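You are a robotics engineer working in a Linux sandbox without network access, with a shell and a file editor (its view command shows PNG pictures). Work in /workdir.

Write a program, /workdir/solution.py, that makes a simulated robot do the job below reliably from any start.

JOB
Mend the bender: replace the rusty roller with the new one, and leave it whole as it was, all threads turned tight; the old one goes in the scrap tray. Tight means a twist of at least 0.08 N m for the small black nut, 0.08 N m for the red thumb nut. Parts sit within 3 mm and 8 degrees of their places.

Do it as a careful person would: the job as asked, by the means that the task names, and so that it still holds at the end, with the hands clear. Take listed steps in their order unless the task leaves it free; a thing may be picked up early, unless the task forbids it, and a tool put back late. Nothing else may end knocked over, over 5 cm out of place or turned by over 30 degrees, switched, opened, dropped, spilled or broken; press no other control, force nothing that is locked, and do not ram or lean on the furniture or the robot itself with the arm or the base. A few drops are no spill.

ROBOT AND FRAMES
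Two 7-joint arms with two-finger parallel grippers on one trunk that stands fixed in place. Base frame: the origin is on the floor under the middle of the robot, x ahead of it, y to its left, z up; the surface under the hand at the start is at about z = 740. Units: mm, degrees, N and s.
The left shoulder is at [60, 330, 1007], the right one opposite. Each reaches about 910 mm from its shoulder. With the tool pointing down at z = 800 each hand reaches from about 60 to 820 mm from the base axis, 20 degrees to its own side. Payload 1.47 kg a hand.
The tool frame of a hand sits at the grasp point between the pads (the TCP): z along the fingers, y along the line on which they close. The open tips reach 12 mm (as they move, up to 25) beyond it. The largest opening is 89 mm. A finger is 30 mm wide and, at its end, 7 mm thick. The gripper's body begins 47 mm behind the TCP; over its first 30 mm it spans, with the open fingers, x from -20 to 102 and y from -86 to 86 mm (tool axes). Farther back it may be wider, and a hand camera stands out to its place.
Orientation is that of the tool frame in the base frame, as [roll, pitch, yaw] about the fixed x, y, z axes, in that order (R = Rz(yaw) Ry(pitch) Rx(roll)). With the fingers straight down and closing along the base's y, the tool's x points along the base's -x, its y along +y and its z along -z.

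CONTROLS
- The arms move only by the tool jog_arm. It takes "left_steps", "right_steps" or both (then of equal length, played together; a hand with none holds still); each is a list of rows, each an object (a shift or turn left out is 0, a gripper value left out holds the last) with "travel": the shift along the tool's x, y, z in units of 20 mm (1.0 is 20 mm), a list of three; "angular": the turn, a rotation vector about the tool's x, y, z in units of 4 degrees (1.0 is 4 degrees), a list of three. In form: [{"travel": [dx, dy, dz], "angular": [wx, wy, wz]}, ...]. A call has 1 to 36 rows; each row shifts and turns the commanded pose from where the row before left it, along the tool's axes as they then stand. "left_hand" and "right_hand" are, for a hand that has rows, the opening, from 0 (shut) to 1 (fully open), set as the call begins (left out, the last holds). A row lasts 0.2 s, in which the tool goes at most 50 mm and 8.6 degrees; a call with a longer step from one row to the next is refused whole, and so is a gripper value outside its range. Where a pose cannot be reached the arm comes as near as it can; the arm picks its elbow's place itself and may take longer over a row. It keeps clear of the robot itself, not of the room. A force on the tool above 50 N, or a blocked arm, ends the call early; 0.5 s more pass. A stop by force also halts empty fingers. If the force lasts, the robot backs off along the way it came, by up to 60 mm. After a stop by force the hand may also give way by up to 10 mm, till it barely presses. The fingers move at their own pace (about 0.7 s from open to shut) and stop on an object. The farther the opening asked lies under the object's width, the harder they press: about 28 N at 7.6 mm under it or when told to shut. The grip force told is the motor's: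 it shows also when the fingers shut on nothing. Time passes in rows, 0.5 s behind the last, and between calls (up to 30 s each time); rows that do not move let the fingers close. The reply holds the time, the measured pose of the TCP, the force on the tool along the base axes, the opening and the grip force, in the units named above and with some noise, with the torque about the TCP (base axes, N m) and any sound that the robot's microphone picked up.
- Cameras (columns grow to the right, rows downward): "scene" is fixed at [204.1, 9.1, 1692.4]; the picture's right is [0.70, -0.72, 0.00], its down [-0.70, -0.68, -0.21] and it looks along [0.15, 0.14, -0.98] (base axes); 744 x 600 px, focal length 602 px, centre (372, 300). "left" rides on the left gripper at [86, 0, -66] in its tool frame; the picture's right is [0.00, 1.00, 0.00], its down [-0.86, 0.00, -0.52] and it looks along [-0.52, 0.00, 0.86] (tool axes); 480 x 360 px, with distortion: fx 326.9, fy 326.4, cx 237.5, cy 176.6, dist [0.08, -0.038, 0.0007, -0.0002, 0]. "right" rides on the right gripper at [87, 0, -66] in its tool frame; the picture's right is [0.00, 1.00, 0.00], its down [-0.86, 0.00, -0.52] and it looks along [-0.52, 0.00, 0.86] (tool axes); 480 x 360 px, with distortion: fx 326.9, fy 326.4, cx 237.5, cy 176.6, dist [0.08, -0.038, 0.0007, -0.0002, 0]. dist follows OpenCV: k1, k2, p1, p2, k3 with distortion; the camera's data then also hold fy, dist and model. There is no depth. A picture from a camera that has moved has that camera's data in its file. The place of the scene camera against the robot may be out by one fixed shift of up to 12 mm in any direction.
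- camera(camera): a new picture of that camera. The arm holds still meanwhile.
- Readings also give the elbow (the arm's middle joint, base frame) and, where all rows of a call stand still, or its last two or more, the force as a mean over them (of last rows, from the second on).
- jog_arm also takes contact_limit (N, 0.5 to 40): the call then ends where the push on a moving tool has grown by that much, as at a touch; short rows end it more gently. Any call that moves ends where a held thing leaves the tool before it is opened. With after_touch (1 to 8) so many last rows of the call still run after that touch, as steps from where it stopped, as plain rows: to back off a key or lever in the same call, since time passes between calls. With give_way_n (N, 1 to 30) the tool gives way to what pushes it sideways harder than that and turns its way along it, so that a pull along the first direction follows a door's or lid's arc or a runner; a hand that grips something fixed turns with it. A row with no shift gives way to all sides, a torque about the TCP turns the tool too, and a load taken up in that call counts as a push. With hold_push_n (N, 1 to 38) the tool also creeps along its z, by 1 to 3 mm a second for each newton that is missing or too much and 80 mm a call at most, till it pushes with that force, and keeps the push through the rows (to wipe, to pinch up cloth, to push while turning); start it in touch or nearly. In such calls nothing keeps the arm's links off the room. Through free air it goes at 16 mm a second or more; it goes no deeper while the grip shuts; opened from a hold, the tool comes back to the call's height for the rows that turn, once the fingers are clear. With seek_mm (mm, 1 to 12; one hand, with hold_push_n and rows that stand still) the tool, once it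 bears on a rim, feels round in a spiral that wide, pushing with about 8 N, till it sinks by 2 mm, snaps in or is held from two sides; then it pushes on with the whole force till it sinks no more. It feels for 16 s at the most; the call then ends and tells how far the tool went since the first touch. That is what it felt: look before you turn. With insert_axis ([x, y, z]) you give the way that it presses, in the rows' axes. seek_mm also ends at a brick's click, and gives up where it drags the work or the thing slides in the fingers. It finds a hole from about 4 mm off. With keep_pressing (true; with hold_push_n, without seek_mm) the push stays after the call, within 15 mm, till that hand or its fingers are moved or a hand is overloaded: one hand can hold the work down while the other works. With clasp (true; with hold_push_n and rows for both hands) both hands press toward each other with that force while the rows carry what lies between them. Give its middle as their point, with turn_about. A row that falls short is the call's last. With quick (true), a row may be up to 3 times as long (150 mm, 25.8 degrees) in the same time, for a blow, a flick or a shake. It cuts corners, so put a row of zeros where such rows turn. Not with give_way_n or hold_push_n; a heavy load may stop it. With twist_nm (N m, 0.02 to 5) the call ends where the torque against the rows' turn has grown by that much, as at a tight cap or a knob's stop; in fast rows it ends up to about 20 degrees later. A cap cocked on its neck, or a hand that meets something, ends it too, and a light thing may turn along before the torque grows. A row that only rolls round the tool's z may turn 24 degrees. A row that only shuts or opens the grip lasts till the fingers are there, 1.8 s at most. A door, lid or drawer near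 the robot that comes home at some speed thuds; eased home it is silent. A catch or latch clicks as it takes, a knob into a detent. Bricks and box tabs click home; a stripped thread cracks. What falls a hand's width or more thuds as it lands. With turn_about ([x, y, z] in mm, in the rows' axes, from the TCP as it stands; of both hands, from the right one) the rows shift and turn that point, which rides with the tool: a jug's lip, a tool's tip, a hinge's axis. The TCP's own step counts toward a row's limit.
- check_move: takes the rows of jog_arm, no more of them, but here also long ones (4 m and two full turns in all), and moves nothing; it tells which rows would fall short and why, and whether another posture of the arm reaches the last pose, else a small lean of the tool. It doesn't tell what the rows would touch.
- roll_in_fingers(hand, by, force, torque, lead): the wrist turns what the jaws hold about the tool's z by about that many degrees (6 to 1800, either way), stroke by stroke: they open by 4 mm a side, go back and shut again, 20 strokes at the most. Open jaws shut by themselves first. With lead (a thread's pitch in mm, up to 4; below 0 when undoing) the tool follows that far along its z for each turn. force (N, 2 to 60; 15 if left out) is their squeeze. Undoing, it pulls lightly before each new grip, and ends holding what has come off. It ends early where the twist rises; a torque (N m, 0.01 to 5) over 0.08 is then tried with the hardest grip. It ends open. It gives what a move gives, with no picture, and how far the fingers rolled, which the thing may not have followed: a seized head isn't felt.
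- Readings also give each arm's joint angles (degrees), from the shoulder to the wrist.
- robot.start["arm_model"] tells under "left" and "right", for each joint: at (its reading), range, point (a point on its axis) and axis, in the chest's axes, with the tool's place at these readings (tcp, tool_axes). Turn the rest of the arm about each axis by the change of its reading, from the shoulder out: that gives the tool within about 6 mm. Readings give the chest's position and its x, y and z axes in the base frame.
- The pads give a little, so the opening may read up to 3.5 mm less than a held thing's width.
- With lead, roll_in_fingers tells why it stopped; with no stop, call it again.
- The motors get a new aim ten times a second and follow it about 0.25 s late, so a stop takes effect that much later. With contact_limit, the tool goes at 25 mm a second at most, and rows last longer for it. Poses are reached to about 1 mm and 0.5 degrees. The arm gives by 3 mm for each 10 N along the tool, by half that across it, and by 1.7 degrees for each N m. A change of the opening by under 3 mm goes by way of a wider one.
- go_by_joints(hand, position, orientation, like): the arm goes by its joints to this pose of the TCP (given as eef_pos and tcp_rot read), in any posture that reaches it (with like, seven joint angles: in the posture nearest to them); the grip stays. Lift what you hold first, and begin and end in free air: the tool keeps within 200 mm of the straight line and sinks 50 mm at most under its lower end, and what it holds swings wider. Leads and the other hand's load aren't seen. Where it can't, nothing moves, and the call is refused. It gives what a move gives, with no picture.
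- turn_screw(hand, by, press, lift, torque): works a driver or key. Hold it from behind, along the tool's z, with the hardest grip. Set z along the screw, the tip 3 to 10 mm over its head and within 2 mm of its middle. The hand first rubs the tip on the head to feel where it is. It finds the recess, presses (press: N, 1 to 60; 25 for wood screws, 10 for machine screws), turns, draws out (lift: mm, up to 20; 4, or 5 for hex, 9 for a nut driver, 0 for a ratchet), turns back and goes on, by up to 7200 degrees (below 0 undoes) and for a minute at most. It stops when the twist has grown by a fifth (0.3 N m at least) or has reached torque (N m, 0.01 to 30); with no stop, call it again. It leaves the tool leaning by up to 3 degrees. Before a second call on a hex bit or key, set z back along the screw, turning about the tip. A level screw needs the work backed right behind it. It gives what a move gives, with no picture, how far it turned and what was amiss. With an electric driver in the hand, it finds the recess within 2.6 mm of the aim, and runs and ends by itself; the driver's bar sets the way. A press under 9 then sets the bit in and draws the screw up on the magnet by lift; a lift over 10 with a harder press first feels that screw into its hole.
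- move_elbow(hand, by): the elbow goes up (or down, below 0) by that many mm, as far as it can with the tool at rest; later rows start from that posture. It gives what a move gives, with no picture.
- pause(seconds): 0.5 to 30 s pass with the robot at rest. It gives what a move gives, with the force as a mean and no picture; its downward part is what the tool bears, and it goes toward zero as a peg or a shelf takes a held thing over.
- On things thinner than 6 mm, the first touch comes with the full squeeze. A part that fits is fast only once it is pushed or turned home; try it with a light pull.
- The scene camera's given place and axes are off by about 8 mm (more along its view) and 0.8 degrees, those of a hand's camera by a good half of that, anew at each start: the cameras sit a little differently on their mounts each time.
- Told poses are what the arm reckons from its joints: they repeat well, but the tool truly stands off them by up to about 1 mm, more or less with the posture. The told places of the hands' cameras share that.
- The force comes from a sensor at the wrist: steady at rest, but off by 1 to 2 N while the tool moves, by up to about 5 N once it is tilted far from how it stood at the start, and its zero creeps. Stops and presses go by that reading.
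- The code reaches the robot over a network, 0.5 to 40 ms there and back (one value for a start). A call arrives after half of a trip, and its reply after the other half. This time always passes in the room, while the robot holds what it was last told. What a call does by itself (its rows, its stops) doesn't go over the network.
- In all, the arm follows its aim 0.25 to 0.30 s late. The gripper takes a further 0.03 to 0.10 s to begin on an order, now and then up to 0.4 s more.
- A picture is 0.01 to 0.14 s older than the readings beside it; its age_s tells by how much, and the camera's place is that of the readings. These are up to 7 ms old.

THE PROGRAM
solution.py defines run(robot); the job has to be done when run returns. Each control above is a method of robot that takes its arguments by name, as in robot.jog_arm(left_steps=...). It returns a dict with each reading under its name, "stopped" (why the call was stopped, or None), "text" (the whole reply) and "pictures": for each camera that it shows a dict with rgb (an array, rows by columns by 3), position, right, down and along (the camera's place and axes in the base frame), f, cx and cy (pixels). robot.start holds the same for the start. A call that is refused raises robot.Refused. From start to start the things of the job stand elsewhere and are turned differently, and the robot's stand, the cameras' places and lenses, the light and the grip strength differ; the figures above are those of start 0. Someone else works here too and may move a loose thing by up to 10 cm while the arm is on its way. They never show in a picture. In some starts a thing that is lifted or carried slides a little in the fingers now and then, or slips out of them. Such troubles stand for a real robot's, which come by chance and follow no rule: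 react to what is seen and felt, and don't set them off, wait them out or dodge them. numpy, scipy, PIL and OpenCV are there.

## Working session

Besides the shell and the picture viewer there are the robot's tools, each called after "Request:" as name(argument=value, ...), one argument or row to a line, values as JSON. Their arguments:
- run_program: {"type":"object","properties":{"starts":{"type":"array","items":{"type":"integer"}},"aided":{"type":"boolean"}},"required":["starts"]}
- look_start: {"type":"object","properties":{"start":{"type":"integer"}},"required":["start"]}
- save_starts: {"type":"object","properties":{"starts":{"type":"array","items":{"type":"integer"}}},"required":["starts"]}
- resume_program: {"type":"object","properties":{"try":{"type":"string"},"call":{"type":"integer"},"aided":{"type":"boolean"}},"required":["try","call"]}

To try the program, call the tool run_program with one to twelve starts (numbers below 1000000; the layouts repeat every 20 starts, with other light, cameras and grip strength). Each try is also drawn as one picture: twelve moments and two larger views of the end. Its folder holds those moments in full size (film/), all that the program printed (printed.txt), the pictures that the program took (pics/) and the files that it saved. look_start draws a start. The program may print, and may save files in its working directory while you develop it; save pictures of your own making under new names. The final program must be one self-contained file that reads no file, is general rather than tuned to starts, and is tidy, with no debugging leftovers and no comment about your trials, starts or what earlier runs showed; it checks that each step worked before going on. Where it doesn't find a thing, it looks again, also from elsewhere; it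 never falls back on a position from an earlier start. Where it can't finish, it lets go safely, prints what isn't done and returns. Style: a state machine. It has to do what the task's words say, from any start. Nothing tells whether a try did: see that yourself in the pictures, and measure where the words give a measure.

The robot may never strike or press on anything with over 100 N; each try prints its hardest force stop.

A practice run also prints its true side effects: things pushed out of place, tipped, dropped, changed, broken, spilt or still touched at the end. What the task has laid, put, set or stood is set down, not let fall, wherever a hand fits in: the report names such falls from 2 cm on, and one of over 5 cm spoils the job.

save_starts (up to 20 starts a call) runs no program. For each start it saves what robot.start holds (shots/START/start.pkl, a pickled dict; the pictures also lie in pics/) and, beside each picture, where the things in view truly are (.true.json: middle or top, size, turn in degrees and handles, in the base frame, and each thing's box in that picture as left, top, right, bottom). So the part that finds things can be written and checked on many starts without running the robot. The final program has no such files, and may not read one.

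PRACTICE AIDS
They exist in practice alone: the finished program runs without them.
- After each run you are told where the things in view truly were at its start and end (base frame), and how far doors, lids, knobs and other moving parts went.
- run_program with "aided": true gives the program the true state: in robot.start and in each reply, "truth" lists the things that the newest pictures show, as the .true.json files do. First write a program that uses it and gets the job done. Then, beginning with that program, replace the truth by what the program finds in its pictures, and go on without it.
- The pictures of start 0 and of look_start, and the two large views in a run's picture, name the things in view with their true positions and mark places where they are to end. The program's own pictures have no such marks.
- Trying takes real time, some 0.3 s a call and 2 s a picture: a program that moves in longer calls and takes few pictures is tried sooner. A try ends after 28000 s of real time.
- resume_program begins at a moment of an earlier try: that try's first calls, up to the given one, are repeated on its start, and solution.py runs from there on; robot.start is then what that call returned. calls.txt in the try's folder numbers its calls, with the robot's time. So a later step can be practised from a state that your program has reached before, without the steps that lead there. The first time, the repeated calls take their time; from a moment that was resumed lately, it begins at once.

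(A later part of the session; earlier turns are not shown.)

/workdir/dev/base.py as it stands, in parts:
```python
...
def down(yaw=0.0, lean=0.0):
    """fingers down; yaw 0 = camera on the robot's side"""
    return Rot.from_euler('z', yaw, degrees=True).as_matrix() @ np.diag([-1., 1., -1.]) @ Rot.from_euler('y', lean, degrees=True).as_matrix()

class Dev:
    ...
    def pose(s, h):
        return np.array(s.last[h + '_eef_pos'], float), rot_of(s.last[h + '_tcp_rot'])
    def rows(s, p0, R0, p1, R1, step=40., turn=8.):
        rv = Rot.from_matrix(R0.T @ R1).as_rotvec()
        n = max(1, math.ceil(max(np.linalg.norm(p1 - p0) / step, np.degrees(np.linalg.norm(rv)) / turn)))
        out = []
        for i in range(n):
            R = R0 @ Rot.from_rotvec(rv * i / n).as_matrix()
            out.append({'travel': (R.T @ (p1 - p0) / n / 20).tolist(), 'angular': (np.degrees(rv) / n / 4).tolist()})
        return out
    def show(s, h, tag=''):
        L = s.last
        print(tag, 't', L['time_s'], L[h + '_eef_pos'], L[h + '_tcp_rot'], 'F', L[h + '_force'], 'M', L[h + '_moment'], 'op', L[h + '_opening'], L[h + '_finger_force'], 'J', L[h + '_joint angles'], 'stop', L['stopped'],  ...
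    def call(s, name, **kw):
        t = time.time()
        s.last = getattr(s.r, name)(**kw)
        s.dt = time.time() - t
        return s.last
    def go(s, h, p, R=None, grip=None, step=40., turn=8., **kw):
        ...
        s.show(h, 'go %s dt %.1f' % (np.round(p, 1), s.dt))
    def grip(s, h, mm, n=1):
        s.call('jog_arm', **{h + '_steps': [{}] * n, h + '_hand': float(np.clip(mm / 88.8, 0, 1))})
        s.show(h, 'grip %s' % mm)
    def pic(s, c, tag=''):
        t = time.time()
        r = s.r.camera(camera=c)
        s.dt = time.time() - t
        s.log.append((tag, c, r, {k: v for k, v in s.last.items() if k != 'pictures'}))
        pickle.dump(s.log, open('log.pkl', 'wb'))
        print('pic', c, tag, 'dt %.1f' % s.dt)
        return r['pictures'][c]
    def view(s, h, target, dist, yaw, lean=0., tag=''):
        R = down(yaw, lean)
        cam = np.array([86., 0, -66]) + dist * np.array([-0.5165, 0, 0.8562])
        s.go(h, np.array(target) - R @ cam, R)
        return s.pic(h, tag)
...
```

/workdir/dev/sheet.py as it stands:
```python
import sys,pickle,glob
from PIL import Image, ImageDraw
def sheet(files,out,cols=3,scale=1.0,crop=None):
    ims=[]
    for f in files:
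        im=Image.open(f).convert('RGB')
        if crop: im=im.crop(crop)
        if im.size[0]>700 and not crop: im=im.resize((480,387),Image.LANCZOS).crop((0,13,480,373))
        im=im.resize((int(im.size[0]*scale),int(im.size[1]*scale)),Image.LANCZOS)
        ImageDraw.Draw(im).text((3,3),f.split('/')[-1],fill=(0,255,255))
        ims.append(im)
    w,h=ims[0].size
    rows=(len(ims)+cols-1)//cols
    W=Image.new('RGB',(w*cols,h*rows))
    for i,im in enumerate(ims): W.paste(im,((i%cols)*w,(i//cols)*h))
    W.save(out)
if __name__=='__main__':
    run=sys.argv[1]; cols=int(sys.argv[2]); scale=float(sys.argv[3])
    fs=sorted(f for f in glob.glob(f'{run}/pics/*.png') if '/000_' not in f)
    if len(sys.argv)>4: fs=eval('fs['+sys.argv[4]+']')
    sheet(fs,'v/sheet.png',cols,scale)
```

View /workdir/v/sheet.png

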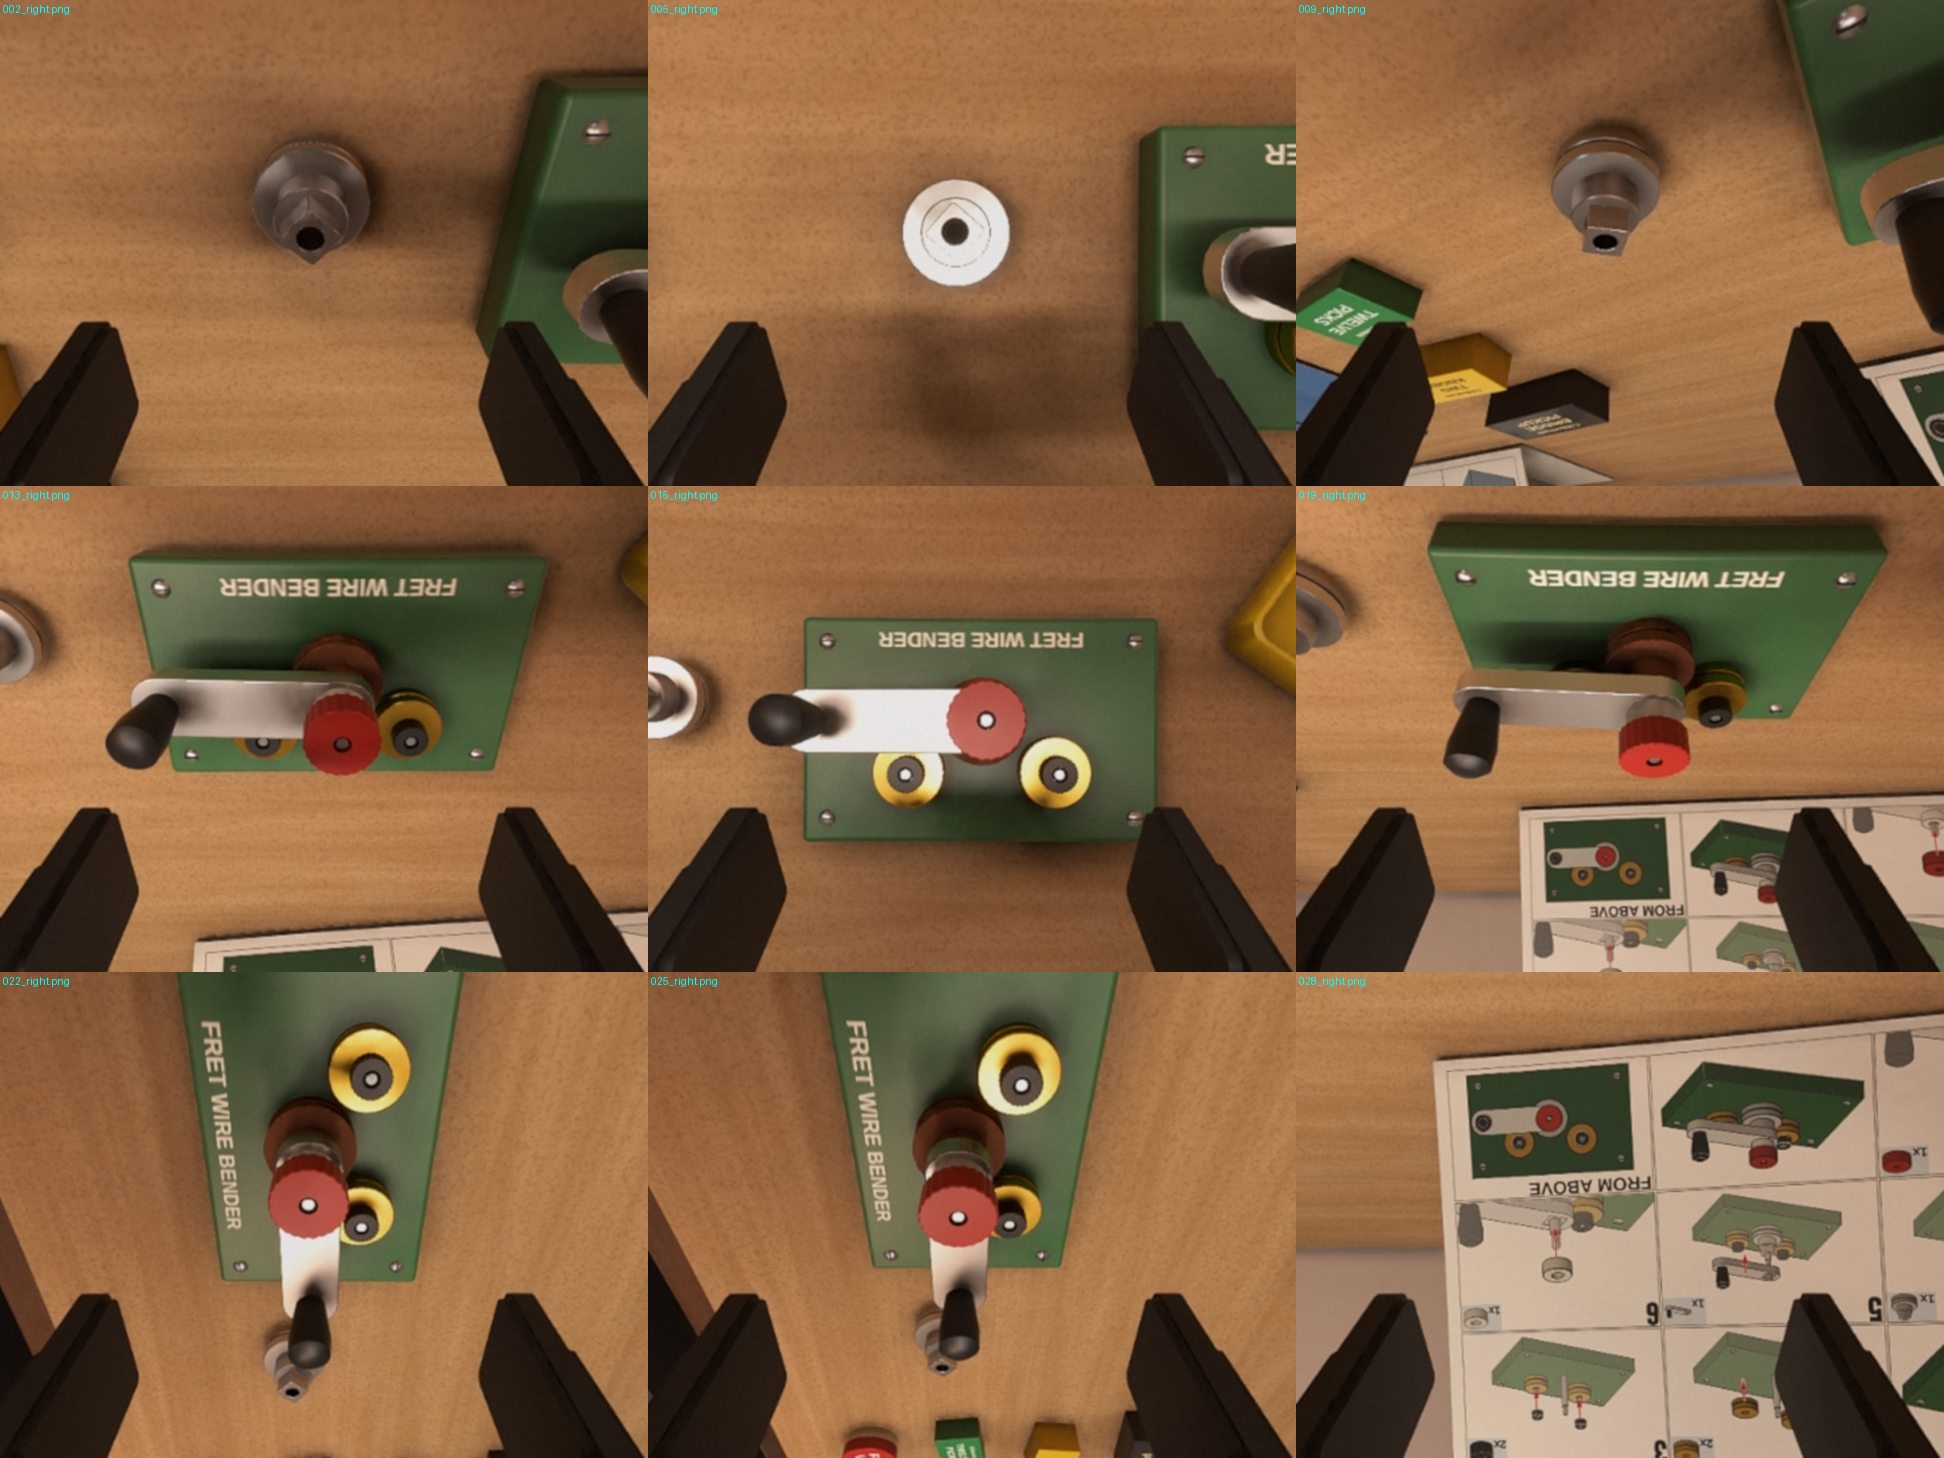

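```bash
cd /workdir && python3 - <<'EOF'
s=open('dev/base.py').read()
s=s.replace("""    def grip(s, h, mm, n=1):""","""    def fine(s, h, p, R=None, n=3):
        R = s.pose(h)[1] if R is None else R
        for i in range(n):
            p0, R0 = s.pose(h)
            if np.linalg.norm(p0 - p) < 0.2 and np.degrees(Rot.from_matrix(R0.T @ R).magnitude()) < 0.2:
                break
            s.call('jog_arm', **{h + '_steps': s.rows(p0, R0, np.array(p, float), R) + [{}] * 2})
            s.show(h, '   fine')
    def grip(s, h, mm, n=1):""")
open('dev/base.py','w').write(s)
EOF
cat > dev/e2.py <<'EOF'
def run(robot):
    d = Dev(robot)
    h = 'right'
    D = down(0)
    d.go(h, [500, -100, 800], D)
    for i in range(3):
        d.call('pause', seconds=0.5); d.show(h, 'pause')
    d.fine(h, [500, -100, 800], D)
    for op in (88.8, 60, 40, 30, 20, 10, 0):
        d.grip(h, op)
        d.go(h, [500, -100, 772], D)
        d.pic(h, 'op %s' % op)
        d.go(h, [500, -100, 745], D, step=1, contact_limit=2)
        d.call('pause', seconds=0.5); d.show(h, 'pause')
        d.go(h, [500, -100, 780], D)
    print(d.last['text'])
    d.grip(h, 45)
    d.go(h, [500, -100, 880], D)
    d.go(h, [403, 70, 880], D)
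    d.fine(h, [403, 70, 860], D)
    d.pic(h, 'over nut')
    d.fine(h, [403, 70, 833], D)
    d.pic(h, 'at nut')
    d.grip(h, 22)
    d.pic(h, 'at nut')
    d.call('roll_in_fingers', hand=h, by=-360, lead=-1.0)
    print(d.dt, d.last['text'])
    print([t for t in d.last['truth'] if 'red' in t['name']])
    d.pic(h, 'at nut')
    print([t for t in d.log[-1][2]['truth'] if 'red' in t['name']])
EOF
cat dev/base.py dev/e2.py > solution.py
```

```text
(no output)
```

Request:
run_program(
  starts=[0],
  aided=true,
)

```text
start 0: the program ran to its end; ended at 107 s after 64 calls; force stops 0; side effects: none; picture: runs/004_start0/film.png
truly, at the start (base frame, mm): new roller middle [392.0, -86.0, 758.0], turned -131.0 degrees; brass guide roller middle [426.0, 103.0, 767.0], turned -90.0 degrees; brass guide roller middle [426.0, 37.0, 767.0], turned -90.0 degrees; crank middle [403.0, 35.0, 805.0], turned -90.0 degrees; white spacer middle [403.0, 70.0, 802.0], turned -90.0 degrees; small black nut middle [426.0, 103.0, 779.0], turned -90.0 degrees; small black nut middle [426.0, 37.0, 779.0], turned -90.0 degrees; red thumb nut middle [403.0, 70.0, 813.0], turned -90.0 degrees; rusty roller middle [403.0, 70.0, 778.0], turned -90.0 degrees; scrap top [349.0, 266.0, 744.0], turned -125.0 degrees; scrap tray middle [349.0, 266.0, 754.0], turned -125.0 degrees; pick carton middle [403.0, -240.0, 749.0], turned -82.0 degrees; knob carton middle [483.0, -250.0, 752.0], turned -96.0 degrees; pickup carton middle [568.0, -240.0, 753.0], turned -86.0 degrees; wax tin middle [323.0, -250.0, 749.0], turned -90.0 degrees; bender leaflet middle [700.0, 191.0, 873.0], turned -84.0 degrees
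truly, at the end (base frame, mm): new roller middle [392.0, -86.0, 758.0], turned -131.0 degrees; brass guide roller middle [426.0, 103.0, 767.0], turned -90.0 degrees; brass guide roller middle [426.0, 37.0, 767.0], turned -90.0 degrees; crank middle [403.0, 35.0, 805.0], turned -90.0 degrees; white spacer middle [403.0, 70.0, 802.0], turned 48.0 degrees; small black nut middle [426.0, 103.0, 779.0], turned -90.0 degrees; small black nut middle [426.0, 37.0, 779.0], turned -90.0 degrees; red thumb nut middle [403.0, 70.0, 814.0], turned -89.0 degrees; rusty roller middle [403.0, 70.0, 778.0], turned -90.0 degrees; scrap top [349.0, 266.0, 744.0], turned -125.0 degrees; scrap tray middle [349.0, 266.0, 754.0], turned -125.0 degrees; bender leaflet middle [700.0, 191.0, 873.0], turned -84.0 degrees; pick carton middle [403.0, -240.0, 749.0], turned -82.0 degrees; knob carton middle [483.0, -250.0, 752.0], turned -96.0 degrees; pickup carton middle [568.0, -240.0, 753.0], turned -86.0 degrees
truly, parts that move: blue card box inner wall turns from 90 (shut) to 0 (open) degrees: 0 at the start, 0 to 0 on the way, 0 at the end
, 0.1, 179.9] F [-0.1, 0.0, -0.1] M [0.0, -0.04, 0.01] op 44.8 0.1 J [53.4, 16.2, -4.3, 111.5, 1.2, 52.5, -131.4] stop None []
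   fine t 59.3 [402.4, 70.8, 859.4] [179.7, -0.3, -180.0] F [0.1, 0.3, 0.1] M [-0.03, 0.02, 0.0] op 44.8 0.0 J [52.8, 18.0, -3.7, 112.5, 2.0, 49.6, -132.1] stop None []
   fine t 60.5 [403.2, 70.4, 860.5] [-179.9, 0.1, 180.0] F [0.0, 0.1, 0.0] M [0.0, 0.01, 0.0] op 44.8 0.1 J [53.0, 17.9, -3.8, 112.4, 1.4, 49.7, -131.6] stop None []
   fine t 61.7 [403.2, 70.3, 860.4] [-179.9, 0.1, 180.0] F [0.0, 0.1, 0.1] M [0.0, 0.0, -0.01] op 44.8 0.1 J [53.0, 17.9, -3.8, 112.4, 1.4, 49.7, -131.6] stop None []
pic right over nut dt 0.5
   fine t 62.9 [402.4, 69.9, 832.7] [-179.9, 0.1, 180.0] F [0.0, 0.1, 0.0] M [0.0, 0.0, 0.0] op 44.8 0.1 J [52.6, 20.4, -3.4, 113.9, 1.5, 45.7, -131.6] stop None []
   fine t 64.1 [403.5, 69.1, 832.8] [179.7, -0.3, -180.0] F [-0.2, 0.2, 0.1] M [-0.02, -0.02, 0.0] op 44.8 0.1 J [52.2, 20.4, -3.2, 114.0, 2.1, 45.7, -132.4] stop None []
   fine t 65.2 [403.2, 70.6, 832.9] [-179.9, 0.1, -180.0] F [-0.2, 0.2, 0.1] M [-0.03, -0.03, 0.0] op 44.8 0.0 J [52.6, 20.6, -3.3, 113.7, 1.5, 45.8, -131.6] stop None []
pic right at nut dt 0.4
grip 22 t 67.0 [403.4, 69.8, 832.8] [-179.7, 0.1, -180.0] F [1.2, -2.2, 0.2] M [-0.03, -0.04, 0.01] op 26.6 16.1 J [52.6, 20.6, -3.4, 113.6, 1.3, 46.0, -131.5] stop None []
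pic right at nut dt 0.5
31.719351768493652 time_s: 107.4
left_eef_pos: [403.1, 227.1, 1043.3]
left_tcp_rot: [180.0, 0.0, 179.9]
left_force: [-0.3, 0.0, 0.0]
left_mean force: [-0.27, -0.06, -0.08]
left_moment: [-0.02, -0.03, -0.01]
left_opening: 88.8
left_finger_force: 0.0
left_joint angles: [50.9, -27.2, -27.6, 127.0, -12.5, 77.7, -151.4]
left_elbow: [20.2, 416.9, 1289.1]
right_eef_pos: [402.6, 69.8, 833.7]
right_tcp_rot: [-180.0, 0.4, -179.5]
right_force: [-0.2, 0.2, 0.1]
right_mean force: [-0.16, 0.07, 0.18]
right_moment: [-0.03, -0.03, 0.0]
right_opening: 41.1
right_finger_force: 0.0
right_joint angles: [34.5, 20.9, 16.0, 114.0, -8.2, 45.9, -125.3]
right_elbow: [177.0, -231.9, 1262.9]
chest position: [0.1, -0.0, 1006.9]
chest axes: [[1.0, 0.0, 0.0], [0.0, 1.0, 0.0], [0.0, 0.0, 1.0]]
fingers rolled: -360.0
strokes: 4
[{'name': 'red thumb nut', 'centre': [403.0, 70.0, 814.0], 'size': [27.0, 27.0, 13.0], 'yaw': -89.0, 'tilt': 0, 'foot_top_z': [808.0, 821.0]}]
pic right at nut dt 0.7
[{'name': 'red thumb nut', 'centre': [403.0, 70.0, 814.0], 'size': [27.0, 27.0, 13.0], 'yaw': -89.0, 'tilt': 0, 'foot_top_z': [808.0, 821.0]}]
```

```bash
cd /workdir; python3 dev/sheet.py runs/004_start0 4 1.0; head -75 runs/004_start0/printed.txt | cut -c1-190
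```

```text
go [ 500 -100  800] dt 0.8 t 1.8 [500.1, -100.6, 800.1] [-179.9, -0.2, 179.9] F [0.0, -0.1, 0.4] M [0.02, -0.01, 0.0] op 88.8 0.0 J [41.1, 20.0, -13.9, 121.8, 7.5, 39.2, -157.7] stop None []
pause t 2.8 [499.9, -100.3, 800.1] [180.0, -0.1, 180.0] F [0.0, 0.1, 0.1] M [-0.01, -0.01, 0.01] op 88.8 0.0 J [41.2, 19.8, -13.9, 122.1, 7.5, 39.0, -157.7] stop None []
pause t 3.8 [499.9, -100.3, 800.0] [180.0, -0.1, 180.0] F [0.0, -0.2, -0.1] M [0.03, -0.01, 0.01] op 88.8 0.0 J [41.2, 19.8, -13.9, 122.0, 7.5, 39.0, -157.7] stop None []
pause t 4.9 [499.9, -100.3, 800.1] [180.0, -0.1, 180.0] F [0.0, -0.1, 0.0] M [0.03, -0.01, 0.0] op 88.8 0.1 J [41.2, 19.8, -13.9, 122.0, 7.5, 39.0, -157.7] stop None []
   fine t 6.0 [500.6, -99.4, 800.0] [180.0, -0.1, 180.0] F [-0.1, -0.1, -0.1] M [0.01, -0.01, 0.0] op 88.8 0.1 J [41.1, 20.0, -13.8, 121.8, 7.5, 39.0, -157.7] stop None []
   fine t 7.2 [499.7, -100.1, 799.8] [180.0, -0.1, 180.0] F [0.0, 0.1, 0.0] M [-0.01, 0.0, 0.0] op 88.8 0.1 J [41.1, 19.8, -13.8, 122.1, 7.5, 38.9, -157.7] stop None []
   fine t 8.4 [499.9, -100.1, 799.7] [-180.0, 0.2, -180.0] F [-0.2, 0.0, 0.0] M [0.0, -0.02, 0.0] op 88.8 0.2 J [41.2, 19.7, -13.9, 122.3, 7.2, 38.5, -157.5] stop None []
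grip 88.8 t 9.2 [499.9, -100.1, 799.7] [-180.0, 0.3, -180.0] F [-0.2, 0.0, 0.0] M [0.01, -0.03, 0.0] op 88.8 0.0 J [41.2, 19.7, -13.9, 122.3, 7.2, 38.5, -157.5] stop None []
go [ 500 -100  772] dt 0.4 t 9.9 [500.3, -99.9, 772.4] [-180.0, 0.3, 179.9] F [0.3, -0.2, 0.3] M [0.05, 0.04, 0.0] op 88.8 0.0 J [42.2, 23.5, -14.7, 122.5, 10.0, 34.8, -159.4] stop None []
pic right op 88.8 dt 0.4
go [ 500 -100  745] dt 1.9 t 15.1 [500.0, -100.3, 751.8] [180.0, -0.1, -180.0] F [0.1, 0.2, 0.2] M [-0.03, 0.0, 0.01] op 88.8 0.1 J [41.1, 26.3, -13.4, 122.3, 11.0, 32.5, -160.2] stop stoppe
pause t 16.1 [500.0, -100.2, 751.8] [180.0, -0.1, -180.0] F [-0.3, 0.1, -0.1] M [-0.01, -0.04, 0.01] op 88.8 0.1 J [41.1, 26.3, -13.4, 122.3, 11.0, 32.5, -160.2] stop None []
go [ 500 -100  780] dt 0.4 t 16.9 [499.2, -100.2, 780.2] [180.0, 0.0, -180.0] F [0.0, -0.2, 0.2] M [0.03, 0.01, 0.0] op 88.8 0.1 J [41.6, 22.3, -14.1, 122.5, 9.0, 36.1, -158.8] stop None []
grip 60 t 18.1 [499.7, -100.1, 780.4] [180.0, 0.0, -180.0] F [-0.2, 0.0, 0.1] M [0.0, -0.02, 0.0] op 59.9 0.0 J [41.5, 22.4, -14.1, 122.4, 9.0, 36.2, -158.9] stop None []
go [ 500 -100  772] dt 0.3 t 18.8 [500.2, -100.0, 771.8] [180.0, 0.0, -180.0] F [-0.1, 0.1, 0.0] M [-0.01, -0.02, 0.0] op 59.9 0.2 J [41.2, 23.6, -13.6, 122.3, 9.4, 35.1, -159.1] stop None [
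pic right op 60 dt 0.4
go [ 500 -100  745] dt 1.1 t 21.9 [500.3, -99.7, 760.8] [180.0, 0.0, -180.0] F [0.1, 0.0, 0.4] M [0.01, -0.01, 0.0] op 59.9 0.1 J [40.7, 25.1, -13.0, 122.3, 9.9, 33.6, -159.5] stop stopped i
pause t 22.9 [500.2, -99.7, 760.8] [180.0, 0.0, -180.0] F [-0.1, 0.1, 0.3] M [-0.01, -0.01, 0.0] op 59.9 0.0 J [40.7, 25.1, -13.0, 122.3, 9.9, 33.6, -159.5] stop None []
go [ 500 -100  780] dt 0.3 t 23.7 [499.7, -100.6, 779.8] [180.0, 0.0, -179.9] F [-0.1, 0.0, 0.0] M [0.0, -0.02, 0.0] op 59.9 0.0 J [40.9, 22.4, -13.5, 122.5, 8.6, 36.0, -158.6] stop None []
grip 40 t 24.7 [500.5, -99.9, 780.0] [180.0, 0.0, -180.0] F [-0.1, 0.0, -0.1] M [0.0, -0.02, -0.01] op 40.0 0.0 J [40.9, 22.5, -13.4, 122.3, 8.7, 36.1, -158.6] stop None []
go [ 500 -100  772] dt 0.3 t 25.4 [499.5, -100.2, 771.8] [180.0, 0.0, -179.9] F [0.2, 0.3, 0.1] M [-0.04, 0.04, 0.0] op 40.0 0.0 J [40.6, 23.4, -13.0, 122.6, 9.0, 34.9, -158.8] stop None []
pic right op 40 dt 0.4
go [ 500 -100  745] dt 1.0 t 28.1 [499.4, -100.4, 763.7] [180.0, 0.0, -180.0] F [-0.2, 0.0, 0.3] M [-0.01, -0.03, 0.0] op 40.0 0.1 J [40.2, 24.4, -12.6, 122.6, 9.3, 33.8, -159.1] stop stoppe
pause t 29.1 [499.4, -100.4, 763.7] [180.0, 0.0, -180.0] F [-0.2, 0.1, 0.1] M [-0.01, -0.03, 0.0] op 40.0 0.2 J [40.2, 24.4, -12.6, 122.6, 9.3, 33.8, -159.1] stop None []
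go [ 500 -100  780] dt 0.3 t 29.9 [499.7, -99.7, 779.6] [180.0, 0.0, -180.0] F [0.0, 0.2, -0.1] M [-0.03, 0.01, -0.01] op 40.0 0.0 J [40.4, 22.4, -12.9, 122.4, 8.3, 36.0, -158.3] stop None [
grip 30 t 30.9 [499.7, -99.7, 779.7] [180.0, 0.0, -180.0] F [0.0, 0.0, -0.1] M [0.01, 0.0, 0.0] op 30.0 0.1 J [40.4, 22.4, -12.9, 122.4, 8.3, 36.0, -158.3] stop None []
go [ 500 -100  772] dt 0.3 t 31.6 [500.2, -99.8, 772.0] [180.0, 0.0, -180.0] F [-0.1, 0.0, 0.1] M [0.01, -0.02, 0.0] op 30.0 0.0 J [40.1, 23.4, -12.5, 122.4, 8.6, 35.0, -158.5] stop None []
pic right op 30 dt 0.4
go [ 500 -100  745] dt 0.9 t 34.3 [500.6, -99.8, 764.4] [180.0, 0.0, -180.0] F [-0.3, 0.1, 0.2] M [-0.02, -0.03, 0.0] op 30.0 0.1 J [39.7, 24.5, -12.1, 122.3, 8.9, 34.1, -158.8] stop stopped
pause t 35.4 [500.7, -99.7, 764.4] [180.0, 0.0, -180.0] F [-0.2, 0.1, 0.1] M [-0.01, -0.02, 0.0] op 30.0 0.0 J [39.7, 24.5, -12.1, 122.3, 8.9, 34.0, -158.7] stop None []
go [ 500 -100  780] dt 0.3 t 36.1 [499.6, -100.2, 780.2] [-180.0, 0.1, 180.0] F [0.0, 0.0, 0.0] M [0.01, 0.0, 0.0] op 30.0 0.1 J [39.9, 22.2, -12.4, 122.6, 8.0, 35.9, -158.1] stop None []
grip 20 t 37.1 [499.6, -100.2, 780.2] [-180.0, 0.0, 180.0] F [-0.1, 0.2, 0.0] M [-0.02, 0.0, 0.0] op 20.0 0.0 J [39.9, 22.2, -12.4, 122.5, 8.0, 35.9, -158.1] stop None []
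go [ 500 -100  772] dt 0.3 t 37.9 [499.7, -100.4, 771.5] [-180.0, 0.0, 180.0] F [-0.1, 0.1, 0.2] M [0.0, -0.01, 0.0] op 20.0 0.0 J [39.5, 23.4, -12.0, 122.5, 8.3, 34.9, -158.3] stop None []
pic right op 20 dt 0.4
go [ 500 -100  745] dt 0.8 t 40.2 [500.4, -100.4, 765.0] [-180.0, 0.1, 180.0] F [-0.2, 0.0, 0.0] M [0.01, -0.03, 0.0] op 20.0 0.1 J [39.3, 24.3, -11.7, 122.5, 8.6, 33.9, -158.5] stop stopped
pause t 41.2 [500.4, -100.4, 765.0] [-180.0, 0.1, 180.0] F [0.0, 0.2, 0.0] M [-0.03, -0.01, 0.0] op 20.0 0.1 J [39.3, 24.3, -11.7, 122.5, 8.6, 33.9, -158.5] stop None []
go [ 500 -100  780] dt 0.3 t 42.0 [499.9, -100.0, 779.8] [-180.0, 0.1, 180.0] F [0.3, -0.2, -0.2] M [0.03, 0.05, -0.01] op 20.0 0.0 J [39.4, 22.3, -12.0, 122.5, 7.7, 35.8, -157.9] stop None 
grip 10 t 43.0 [499.5, -99.5, 779.9] [-180.0, 0.1, 180.0] F [-0.1, 0.2, -0.1] M [-0.02, -0.01, -0.01] op 10.0 0.1 J [39.5, 22.2, -11.9, 122.5, 7.7, 35.9, -157.8] stop None []
go [ 500 -100  772] dt 0.3 t 43.7 [500.6, -100.3, 772.1] [180.0, -0.1, 179.9] F [-0.2, 0.5, 0.1] M [-0.06, -0.02, 0.0] op 10.0 0.2 J [39.1, 23.4, -11.6, 122.3, 8.0, 35.1, -158.1] stop None [
pic right op 10 dt 0.4
go [ 500 -100  745] dt 0.9 t 46.2 [500.5, -100.3, 764.8] [-179.9, -0.1, 179.9] F [0.0, 0.2, 0.6] M [-0.03, 0.01, 0.0] op 10.0 0.1 J [38.8, 24.4, -11.2, 122.3, 8.2, 34.2, -158.2] stop stopped
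pause t 47.2 [500.6, -100.3, 764.8] [-179.9, -0.1, 179.9] F [-0.2, -0.1, 0.2] M [0.03, -0.03, 0.01] op 10.0 0.0 J [38.8, 24.4, -11.2, 122.3, 8.2, 34.1, -158.2] stop None []
go [ 500 -100  780] dt 0.4 t 48.0 [499.3, -99.9, 779.9] [-179.9, 0.0, -180.0] F [0.1, 0.1, 0.0] M [-0.01, 0.02, 0.0] op 10.0 0.0 J [39.1, 22.2, -11.5, 122.5, 7.3, 36.0, -157.5] stop None []
grip 0 t 49.0 [499.4, -99.8, 780.1] [-179.9, 0.0, -180.0] F [-0.1, 0.2, 0.0] M [-0.02, -0.01, 0.0] op 0.0 22.9 J [39.1, 22.2, -11.5, 122.4, 7.3, 36.0, -157.5] stop None []
go [ 500 -100  772] dt 0.4 t 49.8 [500.6, -100.1, 771.5] [-179.9, -0.1, 179.9] F [0.2, -0.1, 0.3] M [0.02, 0.04, 0.0] op 0.0 22.6 J [38.6, 23.5, -11.1, 122.2, 7.6, 35.0, -157.8] stop None []
pic right op 0 dt 0.4
go [ 500 -100  745] dt 1.1 t 52.4 [500.7, -99.9, 764.0] [-179.9, -0.1, -180.0] F [0.0, 0.1, 0.6] M [-0.01, -0.02, 0.0] op 0.0 22.5 J [38.3, 24.5, -10.7, 122.2, 7.9, 34.0, -158.0] stop stoppe
pause t 53.4 [500.7, -99.9, 764.0] [-179.9, 0.0, -180.0] F [-0.1, 0.2, 0.2] M [-0.02, -0.02, 0.0] op 0.0 22.6 J [38.3, 24.5, -10.7, 122.3, 7.9, 34.0, -158.0] stop None []
go [ 500 -100  780] dt 0.4 t 54.2 [499.5, -100.5, 779.7] [179.7, -0.2, 179.9] F [-0.1, -0.1, 0.0] M [0.02, -0.01, 0.0] op 0.0 22.4 J [38.1, 22.2, -10.7, 122.5, 7.5, 35.9, -157.9] stop None [
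time_s: 54.2
left_eef_pos: [403.1, 227.0, 1043.3]
left_tcp_rot: [180.0, 0.0, 179.9]
left_force: [-0.6, 0.2, -0.1]
left_moment: [-0.05, -0.07, 0.0]
left_opening: 88.8
left_finger_force: 0.0
left_joint angles: [50.9, -27.2, -27.6, 127.0, -12.5, 77.7, -151.4]
left_elbow: [20.0, 417.1, 1289.0]
right_eef_pos: [499.5, -100.5, 779.7]
right_tcp_rot: [179.7, -0.2, 179.9]
right_force: [-0.1, -0.1, 0.0]
right_moment: [0.02, -0.01, 0.0]
right_opening: 0.0
right_finger_force: 22.4
right_joint angles: [38.1, 22.2, -10.7, 122.5, 7.5, 35.9, -157.9]
right_elbow: [191.0, -240.0, 1259.0]
right joints allow a turn about the tool's z of: [360.0, -60.0]
chest position: [0.1, -0.0, 1006.9]
chest axes: [[1.0, 0.0, 0.0], [0.0, 1.0, 0.0001], [0.0, -0.0001, 1.0]]
grip 45 t 55.4 [499.4, -100.2, 780.2] [179.6, -0.2, -180.0] F [0.0, 0.0, 0.0] M [0.01, 0.0, 0.0] op 44.8 0.0 J [38.1, 22.1, -10.7, 122.6, 7.5, 36.0, -157.9] stop None []
go [ 500 -100  880] dt 0.5 t 56.6 [500.1, -99.9, 880.1] [-180.0, 0.2, -180.0] F [0.3, 0.5, 0.4] M [-0.07, 0.04, -0.01] op 44.8 0.1 J [38.3, 11.0, -11.1, 118.7, 2.7, 50.3, -154.3] stop None [
go [403  70 880] dt 0.6 t 58.1 [403.4, 69.0, 879.6] [-179.8, 0.1, 179.9] F [-0.1, 0.0, -0.1] M [0.0, -0.04, 0.01] op 44.8 0.1 J [53.4, 16.2, -4.3, 111.5, 1.2, 52.5, -131.4] stop None []
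   fine t 59.3 [402.4, 70.8, 859.4] [179.7, -0.3, -180.0] F [0.1, 0.3, 0.1] M [-0.03, 0.02, 0.0] op 44.8 0.0 J [52.8, 18.0, -3.7, 112.5, 2.0, 49.6, -132.1] stop None []
   fine t 60.5 [403.2, 70.4, 860.5] [-179.9, 0.1, 180.0] F [0.0, 0.1, 0.0] M [0.0, 0.01, 0.0] op 44.8 0.1 J [53.0, 17.9, -3.8, 112.4, 1.4, 49.7, -131.6] stop None []
   fine t 61.7 [403.2, 70.3, 860.4] [-179.9, 0.1, 180.0] F [0.0, 0.1, 0.1] M [0.0, 0.0, -0.01] op 44.8 0.1 J [53.0, 17.9, -3.8, 112.4, 1.4, 49.7, -131.6] stop None []
```

View /workdir/v/sheet.png

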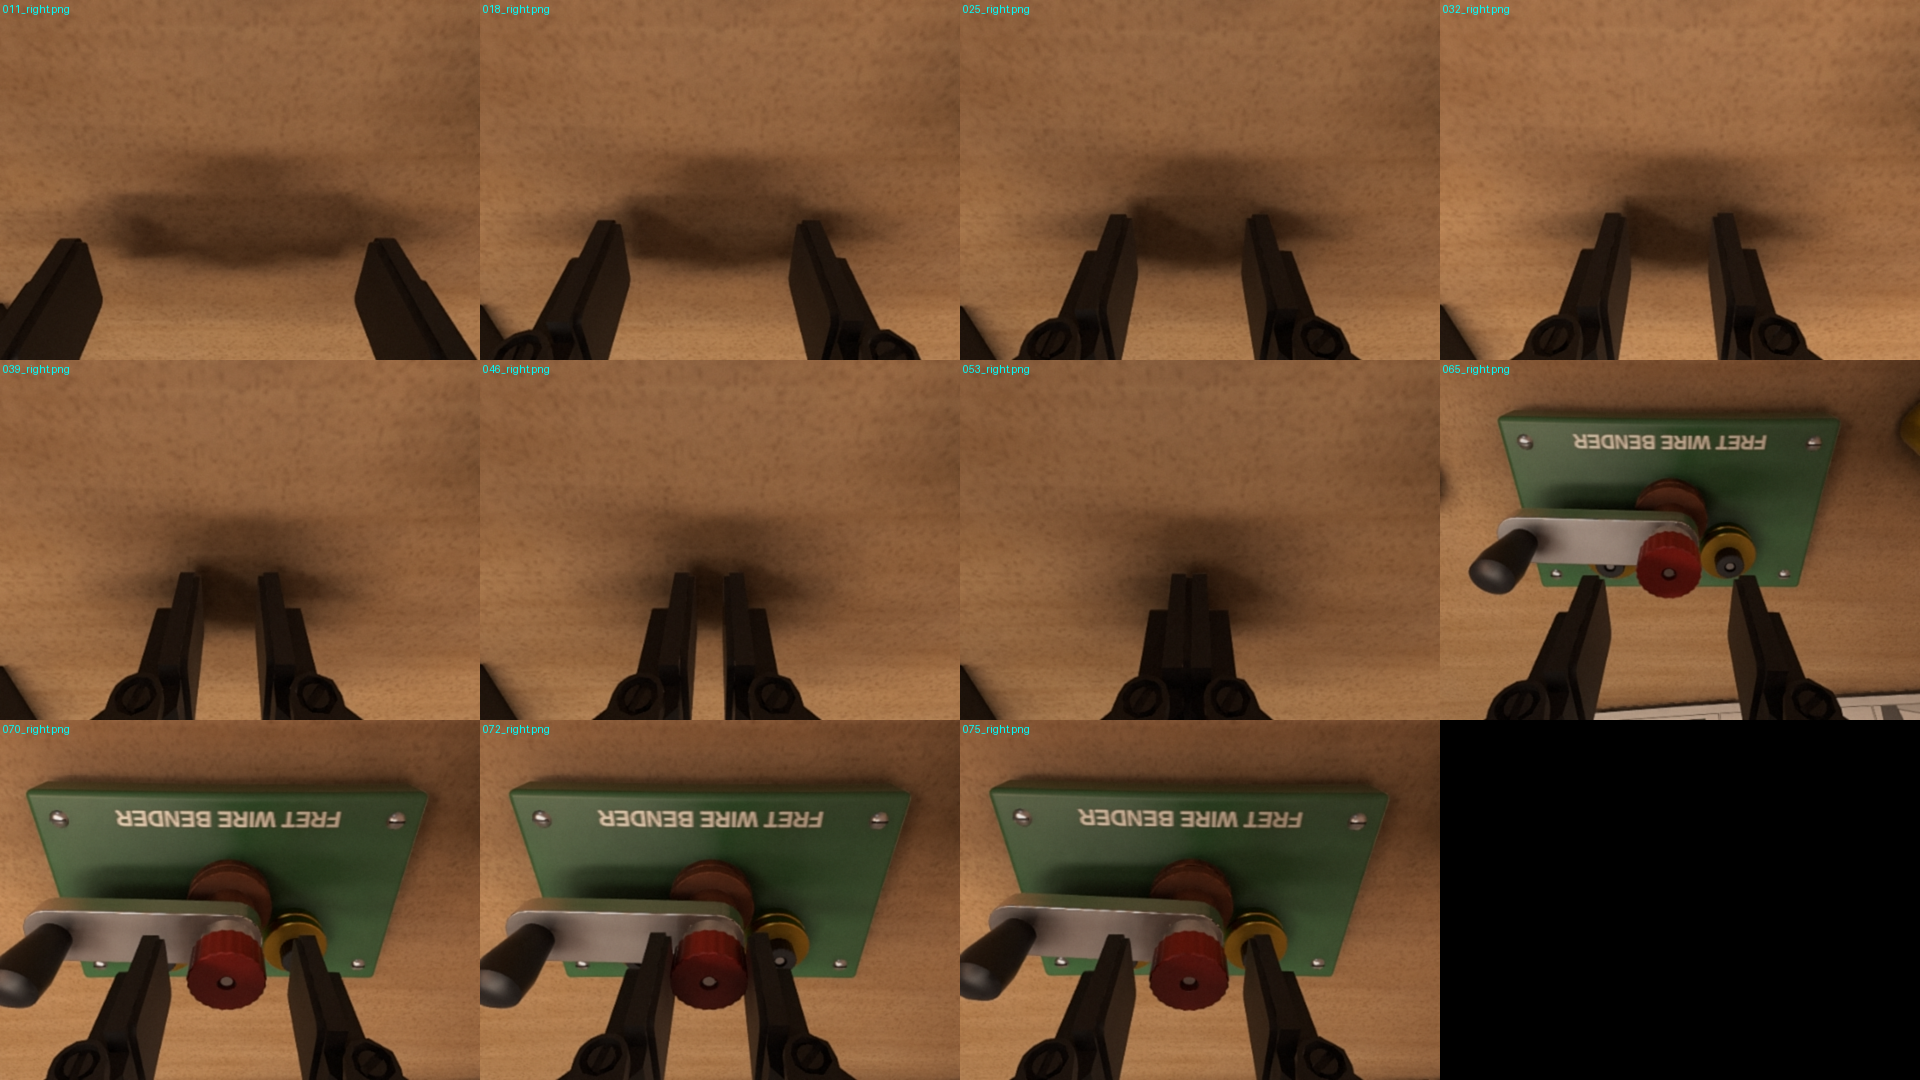

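```bash
cd /workdir; tail -5 runs/004_start0/calls.txt; cat > dev/e3.py <<'EOF'
def run(robot):
    d = Dev(robot)
    h = 'right'
    def tr():
        r = robot.camera(camera=h)
        print([(t['name'], t['centre'], t['yaw'], t['tilt'], t['foot_top_z']) for t in r['truth'] if t['name'] in ('red thumb nut', 'white spacer', 'crank', 'rusty roller')])
    for i in range(4):
        d.call('roll_in_fingers', hand=h, by=-1080, lead=-1.0)
        d.show(h, 'roll')
        print(d.dt, d.last['text'].split('chest axes')[1])
        tr()
        if d.last[h + '_finger_force'] > 3:
            break
EOF
cat dev/base.py dev/e3.py > solution.py
```

```text
60 65.3 s camera
61 67.0 s jog_arm
62 67.0 s camera
63 107.4 s roll_in_fingers
64 107.4 s camera
```

Request:
resume_program(
  try="runs/004_start0",
  call=74,
  aided=true,
)

```text
refused: call: 1 to 64 in that try
```

Request:
resume_program(
  try="runs/004_start0",
  call=63,
  aided=true,
)

```text
start 0: the program ran to its end; ended at 251 s after 4 calls; force stops 0; side effects: fb top nut is still touched; picture: runs/005_start0/film.png
truly, at the start (base frame, mm): new roller middle [392.0, -86.0, 758.0], turned -131.0 degrees; brass guide roller middle [426.0, 103.0, 767.0], turned -90.0 degrees; brass guide roller middle [426.0, 37.0, 767.0], turned -90.0 degrees; crank middle [403.0, 35.0, 805.0], turned -90.0 degrees; white spacer middle [403.0, 70.0, 802.0], turned -90.0 degrees; small black nut middle [426.0, 103.0, 779.0], turned -90.0 degrees; small black nut middle [426.0, 37.0, 779.0], turned -90.0 degrees; red thumb nut middle [403.0, 70.0, 813.0], turned -90.0 degrees; rusty roller middle [403.0, 70.0, 778.0], turned -90.0 degrees; scrap top [349.0, 266.0, 744.0], turned -125.0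 degrees; scrap tray middle [349.0, 266.0, 754.0], turned -125.0 degrees; pick carton middle [403.0, -240.0, 749.0], turned -82.0 degrees; knob carton middle [483.0, -250.0, 752.0], turned -96.0 degrees; pickup carton middle [568.0, -240.0, 753.0], turned -86.0 degrees; wax tin middle [323.0, -250.0, 749.0], turned -90.0 degrees; bender leaflet middle [700.0, 191.0, 873.0], turned -84.0 degrees
truly, at the end (base frame, mm): new roller middle [392.0, -86.0, 758.0], turned -131.0 degrees; brass guide roller middle [426.0, 103.0, 767.0], turned -90.0 degrees; brass guide roller middle [426.0, 37.0, 767.0], turned -90.0 degrees; crank middle [403.0, 35.0, 805.0], turned -90.0 degrees; white spacer middle [403.0, 70.0, 802.0], turned 48.0 degrees; small black nut middle [426.0, 103.0, 779.0], turned -90.0 degrees; small black nut middle [426.0, 37.0, 779.0], turned -90.0 degrees; red thumb nut middle [403.0, 70.0, 825.0], turned -29.0 degrees; rusty roller middle [403.0, 70.0, 778.0], turned -90.0 degrees; scrap top [349.0, 266.0, 744.0], turned -125.0 degrees; scrap tray middle [349.0, 266.0, 754.0], turned -125.0 degrees; bender leaflet middle [700.0, 191.0, 873.0], turned -84.0 degrees; wax tin middle [323.0, -250.0, 749.0], turned -90.0 degrees; pickup carton middle [568.0, -240.0, 753.0], turned -86.0 degrees
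truly, parts that move: blue card box inner wall turns from 90 (shut) to 0 (open) degrees: 0 at the start, 0 to 0 on the way, 0 at the end
roll t 179.9 [402.6, 69.1, 837.2] [179.6, 0.6, -118.9] F [-0.1, 0.2, 0.0] M [-0.02, -0.02, 0.0] op 41.1 0.0 J [3.6, 29.1, 50.1, 113.2, -28.4, 50.1, -172.4] stop None []
42.184428215026855 : [[1.0, 0.0, 0.0], [0.0, 1.0, 0.0], [0.0, 0.0, 1.0]]
fingers rolled: -960.0
strokes: 6
[('crank', [403.0, 35.0, 805.0], -90.0, 4, [781.0, 829.0]), ('white spacer', [403.0, 70.0, 802.0], 48.0, 4, [796.0, 808.0]), ('red thumb nut', [403.0, 70.0, 817.0], 151.0, 0, [810.0, 823.0]), ('rusty roller', [403.0, 70.0, 778.0], -90.0, 0, [760.0, 796.0])]
roll t 250.6 [402.2, 69.5, 845.2] [179.4, 0.5, -118.8] F [-0.2, 0.1, -0.2] M [-0.02, -0.03, 0.0] op 26.6 28.0 J [0.6, 30.0, 53.8, 112.5, -29.8, 52.2, -171.7] stop it has come off its thread and is still held []
44.4985613822937 : [[1.0, 0.0, 0.0], [0.0, 1.0, 0.0], [0.0, 0.0, 1.0]]
fingers rolled: -900.0
strokes: 6
stopped: it has come off its thread and is still held
[('crank', [403.0, 35.0, 805.0], -90.0, 4, [781.0, 829.0]), ('white spacer', [403.0, 70.0, 802.0], 48.0, 4, [796.0, 808.0]), ('red thumb nut', [403.0, 70.0, 825.0], -29.0, 1, [818.0, 831.0]), ('rusty roller', [403.0, 70.0, 778.0], -90.0, 0, [760.0, 796.0])]
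```

```bash
cd /workdir; tail -5 runs/005_start0/calls.txt; cat > dev/e4.py <<'EOF'
def run(robot):
    d = Dev(robot)
    h = 'right'
    def tr(tag=''):
        d.pic(h, tag)
        print([(t['name'], t['centre'], t['yaw'], t['tilt'], t['foot_top_z']) for t in d.log[-1][2]['truth'] if t['name'] in ('red thumb nut', 'white spacer', 'crank', 'rusty roller', 'new roller')])
    def put(x, y, z, R, op):
        d.go(h, [x, y, 880], R)
        d.go(h, [x, y, z + 6], R)
        d.go(h, [x, y, z - 6], R, step=1, contact_limit=2)
        d.grip(h, op)
        tr('put')
        d.go(h, [x, y, z + 35], R)
        tr('put')
        d.go(h, [x, y, 880], R)
    D = down(0); Q = down(-90)
    p, R = d.pose(h)
    d.go(h, p + [0, 0, 25], R)
    tr('nut held')
    d.go(h, [403, 70, 880], D)
    put(500, -30, 766, D, 45)
    d.view(h, [403, 70, 810], 135, 0, 0, 'post')
    d.view(h, [403, 70, 810], 150, 0, -25, 'post side')
    d.go(h, [403, 70, 880], Q, grip=36 / 88.8)
    d.go(h, [403, 70, 850], Q)
    d.fine(h, [403, 70, 823.5], Q)
    tr('at spacer')
    d.grip(h, 15)
    tr('spacer gripped')
    d.go(h, [403, 70, 860], Q, step=5)
    tr('spacer lifted')
    put(500, 20, 767, Q, 40)
    d.view(h, [403, 70, 800], 135, -90, 0, 'crank')
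    d.view(h, [403, 60, 800], 150, 0, 31, 'crank top')
    d.go(h, [403, 45, 880], Q, grip=40 / 88.8)
    d.go(h, [403, 45, 830], Q)
    d.fine(h, [403, 45, 811], Q)
    tr('at crank')
    d.grip(h, 15)
    tr('crank gripped')
    d.go(h, [403, 45, 860], Q, step=3)
    tr('crank lifted')
    put(310, 0, 765, Q, 45)
    d.view(h, [310, 0, 750], 150, 0, 31, 'crank top')
    d.go(h, [403, 70, 880], D)
    d.view(h, [403, 70, 800], 135, 0, 0, 'roller')
    d.view(h, [403, 70, 790], 150, 0, -25, 'roller side')
    d.go(h, [403, 70, 880], D)
    d.view(h, [403, 70, 790], 150, 0, 31, 'roller top')
    d.go(h, [403, 70, 880], D, grip=30 / 88.8)
    d.go(h, [403, 70, 850], D)
    d.fine(h, [403, 70, 812], D)
    tr('at roller')
    d.grip(h, 5)
    tr('roller gripped')
    d.go(h, [403, 70, 880], D, step=3)
    tr('roller lifted')
    put(470, -120, 792, D, 30)
    d.view(h, [403, 70, 790], 150, 0, 0, 'post')
    d.view(h, [403, 70, 790], 150, 0, -25, 'post side')
    d.go(h, [403, 70, 880], D)
    d.view(h, [403, 70, 790], 150, 0, 31, 'post top')
    d.go(h, [403, 70, 900], D)
    d.pic('scene')
EOF
cat dev/base.py dev/e4.py > solution.py
```

```text
63 107.4 s roll_in_fingers
64 179.9 s roll_in_fingers
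65 179.9 s camera
66 250.6 s roll_in_fingers
67 250.6 s camera
```

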